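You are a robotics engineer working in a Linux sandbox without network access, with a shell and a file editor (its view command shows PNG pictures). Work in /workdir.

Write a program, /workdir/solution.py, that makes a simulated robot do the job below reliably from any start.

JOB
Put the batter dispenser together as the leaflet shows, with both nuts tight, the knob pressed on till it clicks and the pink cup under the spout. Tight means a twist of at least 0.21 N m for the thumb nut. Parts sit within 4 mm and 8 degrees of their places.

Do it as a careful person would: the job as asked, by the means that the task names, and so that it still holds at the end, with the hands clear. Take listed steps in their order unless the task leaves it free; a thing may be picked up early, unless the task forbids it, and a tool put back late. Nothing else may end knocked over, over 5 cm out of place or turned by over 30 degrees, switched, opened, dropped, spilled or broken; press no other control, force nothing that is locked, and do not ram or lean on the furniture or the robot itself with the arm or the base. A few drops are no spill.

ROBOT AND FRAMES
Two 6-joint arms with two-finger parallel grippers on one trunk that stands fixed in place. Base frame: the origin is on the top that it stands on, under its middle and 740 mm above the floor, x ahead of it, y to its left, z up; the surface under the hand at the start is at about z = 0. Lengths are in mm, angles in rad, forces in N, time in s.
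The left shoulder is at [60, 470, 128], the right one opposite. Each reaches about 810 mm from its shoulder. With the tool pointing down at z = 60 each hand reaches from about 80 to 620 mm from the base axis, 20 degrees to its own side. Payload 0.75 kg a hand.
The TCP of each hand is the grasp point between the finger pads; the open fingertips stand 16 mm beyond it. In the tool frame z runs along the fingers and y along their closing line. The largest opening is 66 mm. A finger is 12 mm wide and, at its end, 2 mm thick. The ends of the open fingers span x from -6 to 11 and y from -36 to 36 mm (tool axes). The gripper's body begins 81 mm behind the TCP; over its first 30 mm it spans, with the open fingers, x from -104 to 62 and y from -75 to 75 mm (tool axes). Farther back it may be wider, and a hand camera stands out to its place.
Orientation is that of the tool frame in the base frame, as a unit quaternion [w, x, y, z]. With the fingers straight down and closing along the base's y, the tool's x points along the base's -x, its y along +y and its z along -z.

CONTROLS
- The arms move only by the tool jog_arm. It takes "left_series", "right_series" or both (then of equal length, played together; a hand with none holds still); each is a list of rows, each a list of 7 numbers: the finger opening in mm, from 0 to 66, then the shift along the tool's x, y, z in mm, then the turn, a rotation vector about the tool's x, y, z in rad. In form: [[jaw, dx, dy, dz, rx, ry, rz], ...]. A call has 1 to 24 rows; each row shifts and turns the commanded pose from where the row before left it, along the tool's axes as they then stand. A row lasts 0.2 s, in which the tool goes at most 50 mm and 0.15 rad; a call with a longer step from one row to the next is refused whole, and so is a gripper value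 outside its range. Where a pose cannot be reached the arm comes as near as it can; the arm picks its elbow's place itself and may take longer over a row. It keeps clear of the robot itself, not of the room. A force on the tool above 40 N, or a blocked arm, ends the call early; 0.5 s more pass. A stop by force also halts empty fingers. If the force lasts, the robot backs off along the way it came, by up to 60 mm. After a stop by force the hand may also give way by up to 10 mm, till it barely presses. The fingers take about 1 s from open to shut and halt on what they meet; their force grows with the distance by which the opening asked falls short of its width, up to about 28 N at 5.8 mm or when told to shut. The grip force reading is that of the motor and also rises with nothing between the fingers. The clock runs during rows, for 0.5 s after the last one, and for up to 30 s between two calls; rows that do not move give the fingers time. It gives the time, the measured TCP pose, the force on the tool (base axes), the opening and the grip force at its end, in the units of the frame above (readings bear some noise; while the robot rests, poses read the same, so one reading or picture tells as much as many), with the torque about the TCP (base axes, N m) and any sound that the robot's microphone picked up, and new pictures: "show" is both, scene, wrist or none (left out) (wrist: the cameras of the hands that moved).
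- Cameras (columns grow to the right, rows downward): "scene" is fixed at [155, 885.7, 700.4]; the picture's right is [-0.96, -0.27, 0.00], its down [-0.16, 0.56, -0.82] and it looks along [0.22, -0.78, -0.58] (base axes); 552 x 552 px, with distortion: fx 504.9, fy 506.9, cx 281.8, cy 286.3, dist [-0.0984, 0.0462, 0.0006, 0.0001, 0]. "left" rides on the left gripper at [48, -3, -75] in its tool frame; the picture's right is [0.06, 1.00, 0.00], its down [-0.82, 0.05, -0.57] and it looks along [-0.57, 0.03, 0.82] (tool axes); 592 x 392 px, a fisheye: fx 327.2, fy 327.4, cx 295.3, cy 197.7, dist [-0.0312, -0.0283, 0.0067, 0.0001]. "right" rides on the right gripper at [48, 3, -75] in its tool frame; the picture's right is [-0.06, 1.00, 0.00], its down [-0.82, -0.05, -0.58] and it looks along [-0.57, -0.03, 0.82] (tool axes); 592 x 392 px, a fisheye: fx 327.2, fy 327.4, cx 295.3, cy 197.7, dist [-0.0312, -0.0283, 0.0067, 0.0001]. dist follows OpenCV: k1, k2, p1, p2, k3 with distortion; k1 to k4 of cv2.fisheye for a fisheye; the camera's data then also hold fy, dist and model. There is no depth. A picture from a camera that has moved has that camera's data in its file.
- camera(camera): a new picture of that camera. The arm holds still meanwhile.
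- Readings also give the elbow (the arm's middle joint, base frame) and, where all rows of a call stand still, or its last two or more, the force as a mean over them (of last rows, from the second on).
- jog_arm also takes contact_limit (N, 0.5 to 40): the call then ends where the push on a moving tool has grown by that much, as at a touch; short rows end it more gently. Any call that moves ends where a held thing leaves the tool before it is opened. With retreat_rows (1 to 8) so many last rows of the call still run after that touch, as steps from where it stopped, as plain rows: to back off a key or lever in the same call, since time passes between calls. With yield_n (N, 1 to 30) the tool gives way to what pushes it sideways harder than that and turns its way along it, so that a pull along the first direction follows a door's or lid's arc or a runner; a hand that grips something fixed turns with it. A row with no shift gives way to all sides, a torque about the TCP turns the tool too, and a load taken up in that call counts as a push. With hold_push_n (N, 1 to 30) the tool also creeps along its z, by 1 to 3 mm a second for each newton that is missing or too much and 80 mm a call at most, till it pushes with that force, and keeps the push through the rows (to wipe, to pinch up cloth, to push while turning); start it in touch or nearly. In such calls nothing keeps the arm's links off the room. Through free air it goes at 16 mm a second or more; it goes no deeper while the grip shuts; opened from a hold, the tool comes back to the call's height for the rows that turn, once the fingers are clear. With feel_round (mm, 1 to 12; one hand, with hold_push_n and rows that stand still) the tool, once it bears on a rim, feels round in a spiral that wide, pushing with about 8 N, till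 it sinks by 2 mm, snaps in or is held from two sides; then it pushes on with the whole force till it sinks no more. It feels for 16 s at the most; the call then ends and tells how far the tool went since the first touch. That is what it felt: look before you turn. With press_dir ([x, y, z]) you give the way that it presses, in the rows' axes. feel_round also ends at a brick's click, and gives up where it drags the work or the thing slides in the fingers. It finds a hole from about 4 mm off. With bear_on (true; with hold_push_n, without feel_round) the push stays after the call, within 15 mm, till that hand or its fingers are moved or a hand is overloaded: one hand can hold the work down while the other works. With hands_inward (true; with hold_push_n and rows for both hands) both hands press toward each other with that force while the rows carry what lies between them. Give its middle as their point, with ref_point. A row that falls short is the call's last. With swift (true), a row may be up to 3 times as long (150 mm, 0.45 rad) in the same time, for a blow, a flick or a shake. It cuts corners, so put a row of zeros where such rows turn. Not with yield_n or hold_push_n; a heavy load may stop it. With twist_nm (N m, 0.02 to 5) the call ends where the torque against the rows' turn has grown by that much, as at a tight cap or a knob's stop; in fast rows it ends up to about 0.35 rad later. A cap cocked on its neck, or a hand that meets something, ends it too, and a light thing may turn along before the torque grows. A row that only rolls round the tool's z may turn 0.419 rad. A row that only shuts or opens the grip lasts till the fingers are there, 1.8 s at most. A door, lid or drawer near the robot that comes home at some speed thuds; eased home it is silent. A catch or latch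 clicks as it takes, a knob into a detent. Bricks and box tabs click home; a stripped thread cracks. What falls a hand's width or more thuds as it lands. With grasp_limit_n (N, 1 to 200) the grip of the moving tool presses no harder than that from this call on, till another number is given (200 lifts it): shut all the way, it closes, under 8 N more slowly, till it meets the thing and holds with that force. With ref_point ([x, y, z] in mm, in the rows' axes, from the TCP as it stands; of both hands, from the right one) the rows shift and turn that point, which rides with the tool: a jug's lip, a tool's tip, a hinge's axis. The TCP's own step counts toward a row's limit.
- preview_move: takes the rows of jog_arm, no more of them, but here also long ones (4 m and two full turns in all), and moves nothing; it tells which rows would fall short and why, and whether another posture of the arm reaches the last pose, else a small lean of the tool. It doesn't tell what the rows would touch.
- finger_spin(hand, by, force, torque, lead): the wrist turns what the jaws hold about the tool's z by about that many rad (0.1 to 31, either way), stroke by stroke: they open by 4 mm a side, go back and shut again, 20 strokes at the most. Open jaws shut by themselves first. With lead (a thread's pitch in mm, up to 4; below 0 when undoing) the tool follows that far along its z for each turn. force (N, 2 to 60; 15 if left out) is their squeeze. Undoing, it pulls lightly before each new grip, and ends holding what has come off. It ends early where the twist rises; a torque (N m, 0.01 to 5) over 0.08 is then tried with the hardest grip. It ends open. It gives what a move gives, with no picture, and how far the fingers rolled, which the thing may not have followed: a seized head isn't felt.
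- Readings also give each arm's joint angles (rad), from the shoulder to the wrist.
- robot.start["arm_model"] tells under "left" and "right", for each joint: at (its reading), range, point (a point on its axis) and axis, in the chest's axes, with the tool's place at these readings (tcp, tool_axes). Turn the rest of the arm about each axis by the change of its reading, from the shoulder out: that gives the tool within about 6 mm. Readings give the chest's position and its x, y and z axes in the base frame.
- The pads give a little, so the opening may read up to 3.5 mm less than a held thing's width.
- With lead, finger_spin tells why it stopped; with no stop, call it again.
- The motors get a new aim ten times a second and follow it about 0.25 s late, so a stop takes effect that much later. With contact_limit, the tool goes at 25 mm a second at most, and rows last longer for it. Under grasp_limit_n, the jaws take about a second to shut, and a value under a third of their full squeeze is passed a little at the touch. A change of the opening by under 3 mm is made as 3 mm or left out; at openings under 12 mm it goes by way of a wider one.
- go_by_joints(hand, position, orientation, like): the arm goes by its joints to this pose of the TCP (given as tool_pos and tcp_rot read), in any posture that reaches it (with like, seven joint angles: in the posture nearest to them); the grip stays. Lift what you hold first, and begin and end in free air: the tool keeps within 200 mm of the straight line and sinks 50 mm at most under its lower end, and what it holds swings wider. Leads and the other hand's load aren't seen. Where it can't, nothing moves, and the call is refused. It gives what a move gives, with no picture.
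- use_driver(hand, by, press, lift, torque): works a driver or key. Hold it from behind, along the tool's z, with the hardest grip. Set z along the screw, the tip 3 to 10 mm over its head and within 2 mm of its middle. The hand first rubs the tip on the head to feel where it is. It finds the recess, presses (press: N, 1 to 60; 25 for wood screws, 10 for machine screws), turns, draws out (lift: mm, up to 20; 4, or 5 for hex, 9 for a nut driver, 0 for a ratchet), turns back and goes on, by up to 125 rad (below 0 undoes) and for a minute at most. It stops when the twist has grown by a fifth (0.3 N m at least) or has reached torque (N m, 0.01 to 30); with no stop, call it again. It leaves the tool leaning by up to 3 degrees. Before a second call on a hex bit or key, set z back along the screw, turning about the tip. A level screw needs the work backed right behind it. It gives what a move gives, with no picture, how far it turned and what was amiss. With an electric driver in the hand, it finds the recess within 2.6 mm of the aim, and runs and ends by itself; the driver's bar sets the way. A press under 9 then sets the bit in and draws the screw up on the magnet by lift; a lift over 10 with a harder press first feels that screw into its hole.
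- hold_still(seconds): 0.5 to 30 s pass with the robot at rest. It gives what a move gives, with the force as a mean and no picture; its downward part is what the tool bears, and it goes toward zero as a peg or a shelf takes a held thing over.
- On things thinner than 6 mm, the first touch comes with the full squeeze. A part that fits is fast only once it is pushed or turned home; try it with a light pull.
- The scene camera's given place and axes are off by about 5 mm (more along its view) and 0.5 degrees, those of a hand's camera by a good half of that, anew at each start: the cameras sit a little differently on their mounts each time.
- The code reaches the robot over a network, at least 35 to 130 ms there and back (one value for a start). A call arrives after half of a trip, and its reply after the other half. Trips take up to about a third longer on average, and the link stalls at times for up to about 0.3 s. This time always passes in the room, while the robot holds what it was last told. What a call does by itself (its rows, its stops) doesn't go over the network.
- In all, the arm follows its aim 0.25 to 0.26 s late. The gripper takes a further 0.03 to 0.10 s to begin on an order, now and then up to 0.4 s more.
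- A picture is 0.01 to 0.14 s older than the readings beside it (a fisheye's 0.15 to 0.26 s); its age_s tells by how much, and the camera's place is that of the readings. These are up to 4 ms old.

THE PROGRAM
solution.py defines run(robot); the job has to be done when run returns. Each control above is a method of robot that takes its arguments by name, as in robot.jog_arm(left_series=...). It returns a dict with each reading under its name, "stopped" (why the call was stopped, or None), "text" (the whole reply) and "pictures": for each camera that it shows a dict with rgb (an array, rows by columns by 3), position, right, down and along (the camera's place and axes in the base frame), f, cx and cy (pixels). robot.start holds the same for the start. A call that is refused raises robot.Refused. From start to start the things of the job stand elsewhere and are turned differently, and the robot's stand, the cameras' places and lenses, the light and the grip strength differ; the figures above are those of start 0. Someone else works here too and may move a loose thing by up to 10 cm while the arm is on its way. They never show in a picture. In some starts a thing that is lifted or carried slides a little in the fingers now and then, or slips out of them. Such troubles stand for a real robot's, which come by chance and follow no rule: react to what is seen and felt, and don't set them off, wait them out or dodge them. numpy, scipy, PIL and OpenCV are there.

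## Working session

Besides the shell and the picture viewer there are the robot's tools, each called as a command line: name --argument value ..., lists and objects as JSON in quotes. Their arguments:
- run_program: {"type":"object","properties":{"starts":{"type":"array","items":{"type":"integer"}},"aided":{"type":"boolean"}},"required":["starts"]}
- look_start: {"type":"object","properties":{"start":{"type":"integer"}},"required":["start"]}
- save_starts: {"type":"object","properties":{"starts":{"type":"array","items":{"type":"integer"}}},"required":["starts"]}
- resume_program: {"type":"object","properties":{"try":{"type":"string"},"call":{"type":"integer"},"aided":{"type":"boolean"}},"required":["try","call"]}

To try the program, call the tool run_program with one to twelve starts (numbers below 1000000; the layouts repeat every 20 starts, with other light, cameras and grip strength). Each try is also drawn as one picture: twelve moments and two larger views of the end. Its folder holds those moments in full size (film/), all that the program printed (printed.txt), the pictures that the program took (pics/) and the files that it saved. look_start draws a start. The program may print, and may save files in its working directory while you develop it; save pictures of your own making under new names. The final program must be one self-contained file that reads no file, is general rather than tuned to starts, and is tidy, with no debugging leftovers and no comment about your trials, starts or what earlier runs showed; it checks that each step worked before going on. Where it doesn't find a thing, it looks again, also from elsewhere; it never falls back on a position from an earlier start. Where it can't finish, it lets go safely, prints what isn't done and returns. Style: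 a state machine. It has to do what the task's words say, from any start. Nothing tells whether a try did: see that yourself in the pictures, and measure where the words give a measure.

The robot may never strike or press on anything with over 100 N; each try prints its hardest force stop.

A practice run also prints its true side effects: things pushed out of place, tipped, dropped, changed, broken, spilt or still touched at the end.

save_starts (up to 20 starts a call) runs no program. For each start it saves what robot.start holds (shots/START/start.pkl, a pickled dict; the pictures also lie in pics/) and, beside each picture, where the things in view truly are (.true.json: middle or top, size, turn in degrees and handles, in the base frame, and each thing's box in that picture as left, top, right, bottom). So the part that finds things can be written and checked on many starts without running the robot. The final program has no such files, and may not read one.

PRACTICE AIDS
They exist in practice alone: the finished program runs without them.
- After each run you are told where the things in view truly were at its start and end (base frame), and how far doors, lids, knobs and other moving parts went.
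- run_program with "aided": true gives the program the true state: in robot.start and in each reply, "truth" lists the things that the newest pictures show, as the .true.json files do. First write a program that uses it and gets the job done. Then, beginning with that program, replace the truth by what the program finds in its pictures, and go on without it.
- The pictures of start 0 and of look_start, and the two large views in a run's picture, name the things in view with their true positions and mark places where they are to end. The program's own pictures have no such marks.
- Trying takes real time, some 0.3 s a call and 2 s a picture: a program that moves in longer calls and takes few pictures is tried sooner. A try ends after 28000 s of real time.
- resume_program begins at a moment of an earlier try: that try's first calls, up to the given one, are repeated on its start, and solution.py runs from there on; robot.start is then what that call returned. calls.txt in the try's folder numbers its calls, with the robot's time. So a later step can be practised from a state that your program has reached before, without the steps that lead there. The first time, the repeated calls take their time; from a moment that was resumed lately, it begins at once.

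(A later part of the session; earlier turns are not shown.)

```bash
cd /workdir; cat dev/build.sh
```

```text
#!/bin/bash
cd /workdir; cat src/*.py dev/debug.py > dev/core.py
```

```bash
cd /workdir; cat src/75_space.py src/80_plans.py
```

```text
# ------------------------------------------------------------------------- free space

ROOMY, TALLEST, CEILING = 50.0, 215.0, 680.0
FIXTURES = [tube(0, radius, height, (x, y, 0)).skin(20) for x, y, radius, height in
            ((60, 470, 105, 25), (60, -470, 105, 25), (60, 470, 65, 120), (60, -470, 65, 120), (0, 0, 60, 90))]
FIXTURES.append(place(pose(70 * Z, turn(-0.33 * Y)), tube(0, 45, 700, 0 * Z).skin(25)))
BOX_EDGES = HAND_BODY[2].skin(20)


def ground(board, points, edge=0.0):
    """Height to keep above: the board, the bare table, or the clutter and the wall beyond it."""
    if board.frame is None:
        return np.where(abs(points[:, 1]) < 420, TALLEST, 90.0) * (points[:, 0] > 130)
    x, y, _ = local(board.frame, points).T
    on_board = (abs(x) < BOARD_HALF[0] + edge) & (abs(y) < BOARD_HALF[1] + edge)
    return np.where(x > 380, CEILING, np.where(y < -420, 90.0, BOARD_TOP * on_board))


def discomfort(joints):
    """Grows toward the joints' limits and the postures in which the arm moves badly."""
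    ends = np.minimum(joints - JOINT_RANGE[:, 0], JOINT_RANGE[:, 1] - joints)
    near = np.r_[0.35 - ends, 0.75 - joints[2], joints[2] - 2.2, 0.6 - abs(joints[4])].clip(0)
    return 0.3 * abs(joints[3]) + 0.12 * abs(joints[5]) + 8 * near @ near


class Space:
    """What one arm, with its load, has to keep clear of."""

    def __init__(self, hand, board, obstacles, opening, load=None):
        self.hand, self.board, self.fingers = hand, board, finger_hulls(round(opening))
        points = np.vstack(FIXTURES + obstacles)
        self.points = points[points[:, 2] > ground(board, points, -2) + 1.5]
        sparse = self.points[::5]
        self.sparse = sparse[norm(sparse[:, :2] - hand.shoulder()[:2]) > 110]
        self.corners = np.vstack([hull.corners for hull in self.fingers + HAND_BODY])
        self.spare = np.where(self.corners[:, 2] < -60, 5.0, 0.0)
        self.load = None if load is None else cKDTree(load)
        if load is not None:
            self.corners = np.vstack([self.corners, load[::7]])
            self.spare = np.pad(self.spare, (0, len(load[::7])))
        self.low, self.high = self.corners.min(0) - ROOMY, self.corners.max(0) + ROOMY

    def gap(self, joints):
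        """The least clearance in this posture, up to ROOMY."""
        frames = self.hand.links(joints)
        shoulder, elbow, wrist = [frame[:3, 3] for frame in frames[1:4]]
        corners, box = place(frames[6], self.corners), place(frames[6], BOX_EDGES)
        gaps = [ROOMY, (corners[:, 2] - ground(self.board, corners) - self.spare).min(), CEILING - max(corners[:, 2].max(), elbow[2]),
                4 * (norm((wrist - shoulder)[:2]) - 138), 5 * (segment_gap(box, elbow, wrist).min() - 28),
                segment_gap(corners, shoulder, elbow).min() - LINK_RADII[0],
                segment_gap(self.sparse, shoulder, elbow).min() - LINK_RADII[0],
                segment_gap(self.sparse, elbow, wrist).min() - LINK_RADII[1]]
        near = local(frames[6], self.points)
        near = near[((near > self.low) & (near < self.high)).all(1)]
        if len(near) and min(gaps) > 0:
            gaps += [hull.gap(near).min() for hull in self.fingers] + [hull.gap(near).min() - 5 for hull in HAND_BODY]
            if self.load is not None:
                gaps.append(self.load.query(near, distance_upper_bound=ROOMY)[0].min() - 2)
        return min(gaps)

    def along(self, tools, margins):
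        """Postures through the tool poses that keep their margins, or None."""
        path, like = [], None
        for tool in tools:
            options = self.hand.postures(tool, margin=0.08)
            joints = min(options, key=discomfort if like is None else functools.partial(travel, like), default=None)
            if joints is None or joints[2] < 0.35 or abs(joints[4]) < 0.25 or (path and abs(joints - like).max() > 0.6):
                return None
            path, like = path + [joints], joints
        return path if all(self.gap(joints) > margin for joints, margin in zip(path, np.broadcast_to(margins, len(path)))) else None

    def route(self, start, goal):
        return self.search(start, goal, 24, 0.08) or self.search(start, goal, 14, 0.03)

    def search(self, start, goal, margin, widening):
        """Waypoints to the goal; the margin shrinks only toward ends that lie nearer to things."""
        ends = [(joints, self.gap(joints) - 1.5) for joints in (start, goal)]

        def spare(joints):
            return self.gap(joints) - min(margin, *(gap + widening * travel(joints, end) for end, gap in ends))

        def passable(a, b):
            share, length = 0.0, travel(a, b) + 1e-6
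            while share < 1:
                room = spare(a + (b - a) * share)
                if room < 0:
                    return False
                share += max(room, 9) / length
            return True

        if passable(start, goal):
            return [goal]
        dice, nodes = np.random.default_rng(0), [start, goal, self.hand.home]
        for end, rise in itertools.product((start, goal), (40, 90, 160)):
            tool = self.hand.tool(end)
            ways = [Z, -tool[:3, 2]] + [unit(aside + Z / 2) for aside in (X, Y, -X, -Y) if rise < 100]
            ways = [self.hand.posture_near(shifted(tool, way * rise), end) for way in ways]
            nodes += [joints for joints in ways + [end - np.eye(6)[1] * rise / 400] if joints is not None]
        verdicts = {}
        for spread in (0.15, 0.3, 0.45):
            nodes += [start + (goal - start) * dice.random() + dice.normal([0, -spread, 0, 0, 0, 0], spread) for _ in range(24)]
            inside = [(joints > JOINT_RANGE[:, 0] + 0.1).all() and (joints < JOINT_RANGE[:, 1] - 0.1).all() for joints in nodes]
            usable = np.array([i < 2 or (inside[i] and spare(joints) >= 0) for i, joints in enumerate(nodes)])
            lengths = (travel(np.array(nodes)[:, None], np.array(nodes)) + 60) * np.outer(usable, usable)
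            for _ in range(150):
                for edge in [edge for edge, good in verdicts.items() if not good]:
                    lengths[edge] = 0
                before, chain = shortest_path(lengths, indices=0, return_predecessors=True)[1], [1]
                while chain[0] > 0:
                    chain.insert(0, before[chain[0]])
                if chain[0] < 0:
                    break
                for edge in zip(chain, chain[1:]):
                    if edge not in verdicts:
                        verdicts[edge] = passable(nodes[edge[0]], nodes[edge[1]])
                    if not verdicts[edge]:
                        break
                else:
                    return [nodes[i] for i in chain[1:]]
        return None


# ------------------------------------------------------------------------------ plans

APPROACH, HOVER, LIFT = 45.0, 16.0, 40.0
ANY_PITCH = (0, 15, 30, 45, 60, 75, 90, 105, 120, 135, 145)
LYING = dict(knob=90, nut=38, cup=78, funnel=66)

# A hold is the tool's pose in the part's frame. Spin turns the part's goal about its axis.
Plan = collections.namedtuple("Plan", "cost hand grip hold spin", defaults=[np.eye(4)])


def hold_at(grip, pitch, side=1, heading=0.0):
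    rotation = facing(heading, pitch)
    point = np.array(grip.point, float) * [1, side, 1]
    position = point - rotation @ [2 * abs(np.sin(pitch)), 0, grip.depth]
    lowest = place(pose(position, rotation), [(-3, 0, FINGERTIP), (8, 0, FINGERTIP)])[:, 2].min()
    return pose(position + Z * max(grip.low - lowest, 0) * (abs(pitch) < 1.3), rotation)


def holds(grip, pitches):
    signed = sorted({sign * pitch for pitch in pitches for sign in (1, -1)}, key=abs)
    return [(pitch * DEG, hold_at(grip, pitch * DEG, side)) for pitch in signed for side in ((1, -1) if grip.point[1] else (1,))]


def gape(grip):
    return min(WIDEST, grip.width + 24)


def release_gape(grip):
    return min(WIDEST, grip.width + 16)


def backed(tool, distance):
    return tool @ pose(-distance * Z)


def righted(frame):
    """The frame spun about its z so that its y lies level."""
    level = frame[2, :3]
    return frame @ pose(0 * Z, turn(Z * np.arctan2(level[1], level[0])))


def resting(part, spot, rotation=np.eye(3)):
    """The pose in which a part with this rotation lies on a spot."""
    frame = pose(spot - rotation @ part.middle, rotation)
    return shifted(frame, Z * (spot[2] - place(frame, part.skin)[:, 2].min()))


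class Planner:
    """Chooses grasps, routes and viewpoints from what the world model holds."""

    def __init__(self, rig, board):
        self.rig, self.world, self.board = rig, rig.world, board

    def skins(self, skip=()):
        return [place(part.pose_at(self.rig.postures()), part.skin) for part in self.world.parts if part not in skip]

    def space(self, hand, opening=None, skip=(), alone=False, extra=()):
        held = [part for part in self.world.parts if part.holder is hand]
        obstacles, other = self.skins(held + list(skip)) + list(extra), self.rig.other(hand)
        if not alone:
            obstacles.append(arm_skin(other.links(other.joints), other.opening))
        load = place(held[0].frame, held[0].skin) if held and held[0] not in skip else None
        return Space(hand, self.board, obstacles, hand.opening if opening is None else opening, load)

    @staticmethod
    def best(space, options, margins):
        """Of (key, tool poses) options, the most comfortable one with room: (cost, key), or None."""
        ranked = []
        for key, tools in options:
            costs = [min(map(discomfort, space.hand.postures(tool, margin=0.08)), default=np.inf) for tool in (tools[0], tools[-1])]
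            ranked.append((np.mean(costs), key, tools))
        found = []
        for cost, key, tools in sorted(ranked, key=lambda option: option[0]):
            if cost > min([total for total, _ in found], default=50):
                break
            path = space.along(tools, margins)
            if path:
                found.append((cost + 0.05 * max(12 - space.gap(path[0]), 0) + 0.1 * max(3 - space.gap(path[-1]), 0), key))
        return min(found, key=lambda option: option[0], default=None)

    def pick_up(self, space, part, at, hold, most):
        """The best turn of a hold about the part's axis for taking it, raised by most at most: (cost, hold), or None."""
        for rise in np.linspace(0, most, 1 + int(np.ceil(most / 3))):
            options = []
            for spin in part.spins():
                tool = shifted(at @ spin @ hold, rise * Z)
                if tool[2, 2] < -0.15 and abs(tool[2, 1]) < 0.5 and space.hand.postures(shifted(tool, LIFT * Z)):
                    options.append((inverse(at) @ tool, [backed(tool, APPROACH), backed(tool, APPROACH / 2), tool]))
            found = self.best(space, options, (7, 2, 1.5))
            if found or not options:
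                return found and (found[0] + 0.05 * rise, found[1])
        return None

    def set_down(self, space, part, mouth, seat, hold):
        """The best spin of a part's goal for bringing it there: (cost, spin), or None."""
        options = []
        for spin in part.spins():
            first, last = mouth @ spin @ hold, seat @ spin @ hold
            if last[2, 2] < 0.05 and abs(last[2, 1]) < 0.5:
                options.append((spin, [shifted(first, HOVER * Z), blend(first, last, 0.5), backed(last, APPROACH), last]))
        return self.best(space, options, (6, 2, 7, 1.5))

    def picks(self, part, at, pitches=None):
        """The plans for taking a part from a pose, the best first; with no pitches given, those that are fit to mount it."""
        found = []
        for hand, (rank, grip) in itertools.product(self.rig.hands, enumerate(GRIPS[part.name])):
            space = self.space(hand, gape(grip), [part], True, [place(at, part.skin)])
            for pitch, hold in holds(grip, pitches or grip.pitches):
                pick = self.pick_up(space, part, at, hold, grip.rise)
                if pick:
                    found.append(Plan(pick[0] + 0.5 * pitch ** 2 + 0.3 * (pitch < 0) + rank, hand, grip, pick[1]))
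        return sorted(found, key=lambda pick: pick.cost)

    def transfer(self, part, picks, mouth, seat):
        """The best of the picks for bringing a part to a seat, or None."""
        plans, spaces = [], functools.cache(lambda hand, grip: self.space(hand, release_gape(grip), [part], True, [place(seat, part.skin)]))
        for pick in picks:
            put = all(plan.cost > pick.cost for plan in plans) and self.set_down(spaces(pick.hand, pick.grip), part, mouth, seat, pick.hold)
            if put:
                plans.append(pick._replace(cost=pick.cost + put[0], spin=put[1]))
        return min(plans, key=lambda plan: plan.cost, default=None)

    def putting_by(self, part, picks, rest):
        return self.transfer(part, picks[:8], shifted(rest, (LIFT - HOVER) * Z), rest)

    def free_spots(self, part, near, keep_off=()):
        """Places on the board, or on the table before it, that have room round them, the nearest first."""
        grid = np.array([(x, y, BOARD_TOP * (x > -BOARD_HALF[0])) for x in range(-275, 126, 25) for y in range(-325, 326, 25)])
        grid = place(self.board.frame, grid[abs(abs(grid[:, 0]) - BOARD_HALF[0]) > part.reach + 10 + 20 * (grid[:, 2] == 0)])
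        points = np.vstack(self.skins([part, self.board]) + FIXTURES + list(keep_off)
                           + [place(self.board.frame, solid.skin(8)) for solid in self.board.solids[1:]])
        room = cKDTree(points[:, :2]).query(grid[:, :2])[0] - part.reach
        order = np.argsort(norm(grid - near) - 2 * np.minimum(room, 70))
        return grid[order][room[order] > 22]

    def relay(self, part, picks, near, onward, keep_off=()):
        """A plan and a pose for standing a part on the board, such that onward(pose) holds; or None."""
        for spot in self.free_spots(part, near, keep_off)[:30] if picks else ():
            rest = resting(part, spot)
            plan = self.putting_by(part, picks, rest)
            if plan and onward(rest):
                return plan, rest
        return None

    def lay_down(self, part, picks, near, onward):
        """A plan and a pose for laying a part on its side, or a little short of that, such that onward(pose on its side) holds; or None."""
        for short, spot, heading in itertools.product((0, 10), self.free_spots(part, near)[:30:3] if picks else (), np.arange(0, 360, 30) * DEG):
            lying, rest = [resting(part, spot, turn(Z * heading) @ turn(Y * (LYING[part.name] + more) * DEG)) for more in (0, short)]
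            plan = self.putting_by(part, picks, rest)
            if plan and onward(lying):
                return plan, rest
        return None

    def clear_share(self, hand, eye, focus, parts, radius):
        """How much of the parts' outlines near the focus an eye would see."""
        shares, postures = [], self.rig.postures()
        for part in parts:
            points = part.outline(part.pose_at(postures), eye, 0.02)[0]
            points = points[norm(points - focus) < radius]
            if len(points):
                shares.append(self.world.in_sight(hand, eye, points, part, postures, self.rig.openings()).mean())
        return (min(shares) + np.mean(shares)) / 2 if shares else 1.0

    def viewpoint(self, hand, focus, parts, avoid=(), distances=(165, 210, 280), slopes=(12, 25, 40, 60), radius=30.0):
        """A posture whose camera sees much of the parts near the focus, from a new side: (score, posture)."""
        space, options = self.space(hand, WIDEST), []
        for heading, slope, distance in itertools.product(np.arange(0, 360, 20) * DEG, slopes, distances):
            rotation = facing(heading, (55 - slope) * DEG)
            sight = rotation @ hand.mount[:3, 2]
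            tool = pose(focus - distance * sight - rotation @ hand.mount[:3, 3], rotation)
            joints = min(hand.postures(tool, margin=0.1), key=discomfort, default=None)
            if joints is not None and joints[2] > 0.4 and abs(joints[4]) > 0.25:
                fresh = min([norm(np.cross(sight, unit(focus - eye))) for eye in avoid], default=1)
                merit = (0.25 + fresh) * min(distances) / distance * np.exp(-0.15 * discomfort(joints) - 0.002 * abs(slope - slopes[1]))
                options.append((merit, joints, focus - distance * sight))
        found = []
        for merit, joints, eye in sorted(options, key=lambda option: -option[0]):
            if len(found) > 24 or merit < max([score for score, _ in found], default=0):
                break
            if space.gap(joints) > 30:
                found.append((merit * self.clear_share(hand, eye, focus, parts, radius), joints))
        return max(found, key=lambda option: option[0], default=(0, None))
```

```bash
cd /workdir; cat src/86_skills.py
```

```text
# ----------------------------------------------------------------------------- skills

LOOKOUTS = ((210, 390, -90), (170, 150, -30), (330, 110, -70), (290, 260, 10), (410, 280, -50), (470, 400, -95))


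class Worker:
    """Looks at parts, takes them and sets them down."""

    def __init__(self, robot):
        self.world, self.board = World(), Part("board")
        self.rig, self.finder = Rig(robot, self.world), Finder(self.world, self.board)
        self.planner = Planner(self.rig, self.board)

    def load(self, hand):
        return next((part for part in self.world.parts if part.holder is hand), None)

    def go(self, hand, goal, jaw=None):
        """Travels to a posture, sending the other hand home if it is in the way."""
        jaw, other = hand.jaw if jaw is None else jaw, self.rig.other(hand)
        route = self.planner.space(hand, max(jaw, hand.opening)).route(hand.joints, goal)
        if route is None and travel(other.joints, other.home) > 40 and goal is not hand.home:
            self.park(other)
            route = self.planner.space(hand, max(jaw, hand.opening)).route(hand.joints, goal)
        if route is None:
            raise Trouble("no free route for the %s hand" % hand.name)
        hand.jaw = jaw
        self.rig.move({hand: route})

    def reach(self, hand, tool, jaw=None):
        goal = min(hand.postures(tool), key=discomfort, default=None)
        if goal is None:
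            raise Trouble("a pose is out of reach")
        self.go(hand, goal, jaw)

    def park(self, *hands):
        for hand in hands:
            if travel(hand.joints, hand.home) > 40:
                self.go(hand, hand.home)

    def look_round(self, variant):
        """Pictures of the whole table, from places that change with the variant."""
        views, swerve = [], turn(Z * 2.4 * variant) @ X * min(variant, 1)
        self.park(*self.rig.hands)
        for hand in self.rig.hands:
            for x, y, yaw in LOOKOUTS:
                tool = pose((x + 30 * swerve[0], (y + 30 * swerve[1]) * hand.side, 290), facing((yaw + 15 * swerve[0]) * hand.side * DEG))
                space = self.planner.space(hand, WIDEST)
                paths = (space.along([shifted(tool, rise * Z)], 25) for rise in (0, 45, 80))
                for path in itertools.islice(filter(None, paths), 1):
                    self.go(hand, path[0], WIDEST)
                    views.append(self.rig.picture(hand))
            self.park(hand)
        return views

    def watch(self, hands, focus, parts, avoid=(), **options):
        """Takes one of the free hands to where it sees the parts well; returns that hand, or None."""
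        choices = {hand: self.planner.viewpoint(hand, focus, parts, avoid, **options) for hand in hands}
        hand = max(hands, key=lambda each: choices[each][0])
        if choices[hand][0] > 0:
            self.go(hand, choices[hand][1], WIDEST)
            return hand
        return None

    def close_looks(self, part):
        """Pictures of a part from two sides."""
        views, near = [], max(140, 2.2 * part.reach)
        for _ in range(2):
            hand = self.watch(self.rig.hands, part.centre(), [part], [view.eye for view in views], radius=part.reach,
                              distances=(near, near + 45, near + 110), slopes=(20, 32, 45, 60))
            if hand:
                views.append(self.rig.picture(hand))
        return views

    def inspect(self, part):
        """Makes sure from near how a part lies; tells whether it is there."""
        views = self.close_looks(part)
        found = bool(views) and self.finder.refind(views, part)
        if found:
            self.level(part)
            self.world.fit(views, [part])
            debug_views(self, views, [part])
        return found

    def seek(self, views, part):
        """Looks from near at the places that have the colour of a part which the views did not make out."""
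        for _, spot in self.finder.spots(views, part, 2):
            if part.frame is None:
                self.world.put(part, resting(part, spot + Z * self.finder.floor(spot)), spread(5, 5, 0.1))
                if not self.inspect(part):
                    self.world.lose(part)

    def level(self, part):
        """A part that stands nearly upright on one floor stands quite upright on it."""
        foot = place(part.frame, part.skin[part.skin[:, 2] < part.skin[:, 2].min() + 1])
        if part.name == "stand":
            if lean(part.frame) < 2 * DEG:
                self.world.put(part, levelled(part.frame), spread(2, 0.2, 0.0007, 0.01))
        elif part.name in SMALL and lean(part.frame) < 12 * DEG and abs(self.finder.floor(foot) - part.frame[2, 3]).max() < 4:
            self.world.put(part, resting(part, np.r_[part.centre()[:2], self.finder.floor(foot).max()]), spread(1, 0.5, 0.002))
        elif part.name == "spring" and lean(part.frame) > 70 * DEG and part.frame[0, 2] > 0:
            self.world.put(part, righted(turned(part.frame, turn(Z * np.pi), part.centre())), spread(1, 1, 0.01))
        elif part.name != "yoke":
            self.world.put(part, righted(part.frame), spread(1, 1, 0.01))

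    def follow(self, views, parts, near, far=None):
        """Refits parts of which the first may have moved a little, or else by more; returns its support, 0 if it is not seen."""
        fits = []
        for doubt, searches in ((near, (5,)), (far, (24, 4))):
            if doubt is not None and max([support for support, _ in fits], default=0) < CLEARLY_SEEN:
                saved = self.world.snapshot()
                self.world.loosen(parts[0], doubt)
                self.world.fit(views, parts, searches=searches)
                support, count = self.world.support(views, parts[0])
                log("   follow", parts[0].name, searches[0], round(support, 2), count, np.array([100 * self.world.support([v], p)[0] for p in parts for v in views]).round())
                debug_views(self, views, parts)
                if support > SEEN and count > 12:
                    fits.append((support - 0.002 * searches[0], self.world.snapshot()))
                self.world.restore(saved, views)
        if not fits:
            return 0.0
        support, snapshot = max(fits, key=lambda fit: fit[0])
        self.world.restore(snapshot, views)
        return support

    def look(self, hands):
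        return [self.rig.picture(hand) for hand in hands]

    def grips(self, hand, part):
        return max(part.grip.width - 6, 0.8) < hand.opening < part.grip.width + 4

    def close_in(self, part, hand, hold):
        """Brings the open fingers round a part, looking at it on the way."""
        rig = self.rig
        self.reach(hand, backed(part.frame @ hold, APPROACH), gape(part.grip))
        for distance in (22, 5):
            before = part.centre()
            seen = self.follow(self.look([hand]), [part], spread(1, 0.3, 0.003, 0.005), spread(8, 0.5, 0.005, 0.05))
            if not seen or norm(part.centre() - before) > 7:
                raise Trouble("the %s is not where it was" % part.name)
            tool = part.frame @ hold
            rig.settle(hand, backed(tool, max(distance, min(norm(hand.now()[:3, 3] - tool[:3, 3]) - 8, 35))), tolerance=1.5, tries=4)
            rig.glide(hand, backed(tool, distance))
        if rig.settle(hand, tool, part.grip.depth * Z) > 4:
            raise Trouble("the fingers do not get round the %s" % part.name)

    def grasp(self, part, hand, hold):
        self.park(self.rig.other(hand))
        self.close_in(part, hand, hold)
        self.rig.set_jaws([hand], 0, part.grip.force)
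        log("   grip opening %.1f" % hand.opening)
        if not self.grips(hand, part):
            raise Trouble("the fingers missed the %s" % part.name)
        frame = inverse(hand.now()) @ part.frame
        self.world.put(part, shifted(frame, -Y * (frame @ hold)[1, 3]), spread(0.5, 0.5, 0.01, 0.01), hand)

    def follow_load(self, part, eyes, others=()):
        """Refits a held part, and the things near it, from new pictures."""
        views = self.look(eyes)
        if not self.grips(part.holder, part) or not self.follow(views, [part, *others], spread(1, 1, 0.03, 0.01), spread(4, 4, 0.15, 0.05)):
            raise Trouble("the %s has slipped" % part.name)
        log("   in hand", describe(part.frame))
        return views

    def refind_load(self, part):
        """Looks with both hands how a part now sits in the fingers; tells whether they see it."""
        hand, before = part.holder, part.frame
        at, pads = hand.now() @ before, place(hand.now(), part.grip.depth * Z)
        eye = self.watch([self.rig.other(hand)], place(at, part.middle), [part], [place(hand.now(), hand.mount[:3, 3])], radius=part.reach)
        views = self.look(filter(None, (hand, eye)))
        turns = [hand.now()[:3, 1] * angle for angle in range(-60, 61, 12)] + [hand.now()[:3, 0] * angle for angle in (-22, -11, 11, 22)]
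        guesses = [(0, turned(at, turn(vector * DEG), pads)) for vector in turns]
        found = self.finder.choose(views, part, guesses, (24, 8, 4))
        self.world.put(part, inverse(hand.now()) @ part.frame if found else before, spread(1, 1, 0.02, 0.02), hand)
        return bool(found)

    def let_go(self, hand, opening):
        """Opens the fingers and draws them back."""
        part = self.load(hand)
        if part:
            self.world.put(part, hand.now() @ part.frame, spread(1, 1, 0.02, 0.01))
        self.rig.set_jaws([hand], opening)
        self.withdraw(hand)

    def retreat(self, hand, shifts, stride):
        """Makes the first of some short moves that ends with room round the hand, or else the roomiest."""
        space, gaps = self.planner.space(hand), []
        for shift in shifts:
            joints = hand.posture_near(shifted(hand.now(), shift), hand.joints, margin=0.05)
            gaps.append(min(space.gap(joints), 4) if joints is not None and abs(joints - hand.joints).max() < 1 else -np.inf)
        if max(gaps) > -np.inf:
            self.rig.glide(hand, shifted(hand.now(), shifts[np.argmax(gaps)]), stride)

    def withdraw(self, hand):
        self.retreat(hand, [-share * APPROACH * hand.now()[:3, 2] for share in (1, 0.75, 0.55)], 10)

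    def rise(self, hand, height):
        self.retreat(hand, [share * height * Z for share in (1, 0.7, 0.4)], 15)

    def lower(self, part, mouth, seat, guided=0.0, enough=-2.5, hardest=12.0):
        """Lowers a held part from mouth toward seat till it bears, or till its height over the seat is small enough.
        Below the height guided, the part is left to find its own way sideways."""
        hand, last = part.holder, -np.inf
        foot, span = part.frame[:3, 3], max(mouth[2, 3] - seat[2, 3], 1.0)
        for _ in range(40):
            here, push = place(hand.now(), foot), -hand.strain(foot)[2]
            height = here[2] - seat[2, 3]
            log("     lower h %.1f push %.1f off" % (height, push), (here - blend(seat, mouth, np.clip(height / span, 0, 1))[:3, 3])[:2], hand.force)
            if push > hardest or height < enough or (push > (3.5 if height < 2 else 7) and last - height < 0.7):
                break
            step = min(3.5 if height > span - 3 else np.clip((height - 3) / 2, 3, 14), 1.2 * hardest - max(push, 0))
            at = blend(seat, mouth, np.clip((height - step) / span, 0, 1))
            at[2, 3], last = here[2] - step, height
            if height < guided:
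                at[:2, 3] += np.clip(here - at[:3, 3], -1.5, 1.5)[:2]
            self.rig.move({hand: [hand.correction(at @ inverse(part.frame), foot, 0.05, 0.9)]}, 10, free=False)

    def stand_on_board(self, part, rest):
        """Sets a held part down in a resting pose."""
        hand = part.holder
        self.reach(hand, shifted(rest, LIFT * Z) @ inverse(part.frame))
        self.follow([self.rig.picture(hand)], [part, self.board], spread(1, 1, 0.03, 0.01), spread(4, 4, 0.15, 0.05))
        self.rig.glide(hand, shifted(rest, 9 * Z) @ inverse(part.frame))
        self.rig.settle(hand, shifted(rest, 5 * Z) @ inverse(part.frame), part.frame[:3, 3], 1.5, 0.03, 5)
        self.lower(part, shifted(rest, 5 * Z), rest)
        self.let_go(hand, release_gape(part.grip))

    def slide(self, stand, frames, holds):
        """Slides the stand through its poses, a post in each hand and most of its weight borne; it is levelled at the board's edge."""
        rig, last = self.rig, stand.frame
        for hand, hold in holds.items():
            self.close_in(stand, hand, hold)
        rig.set_jaws(rig.hands, 0)
        if not all(self.grips(hand, stand) for hand in rig.hands):
            raise Trouble("the fingers missed the posts")
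        holds = {hand: inverse(stand.frame) @ hand.now() for hand in rig.hands}
        unloaded, tilt = {hand: hand.drift.copy() for hand in rig.hands}, inverse(frames[0]) @ last
        self.world.loosen_together([self.board], spread(3, 0, 0, 0.008))
        try:
            rig.move({hand: hand.path_through([shifted(hand.now(), TAKE_UP * Z)]) for hand in rig.hands}, 9)
            for stage in np.array_split(frames[1:], len(frames) // 2):
                poses = stage @ (tilt if insets(self.board, stage).min(1).max() < -20 else np.eye(4))
                rig.move({hand: hand.path_through(poses @ inverse(last) @ hand.now()) for hand in rig.hands}, 9)
                last = poses[-1]
                misses = np.array([(hand.now() - last @ hold)[:3, 3] for hand, hold in holds.items()])
                log("   slide", describe(last), "inset %.0f" % insets(self.board, last).min(), misses.ravel(), [hand.force for hand in rig.hands])
                self.world.put(stand, shifted(last, misses.mean(0) * [1, 1, 0]), spread(4, 1, 0.005, 0.03))
                if norm(misses[:, :2]).max() > 18 or (insets(self.board, last).min() > 4 and misses[:, 2].min() < -6):
                    raise Trouble("the stand does not come along")
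            rig.move({hand: hand.path_through([shifted(hand.now(), -max(miss[2], 0) * Z)]) for hand, miss in zip(holds, misses)}, 6)
        finally:
            for hand in rig.hands:
                hand.drift = unloaded[hand]
            rig.relax(*rig.hands)
        log("   carried", [((hand.now() - last @ hold)[:3, 3], hand.force, hand.opening) for hand, hold in holds.items()])
        rig.set_jaws(rig.hands, gape(stand.grip))
        for hand in rig.hands:
            self.withdraw(hand)
```

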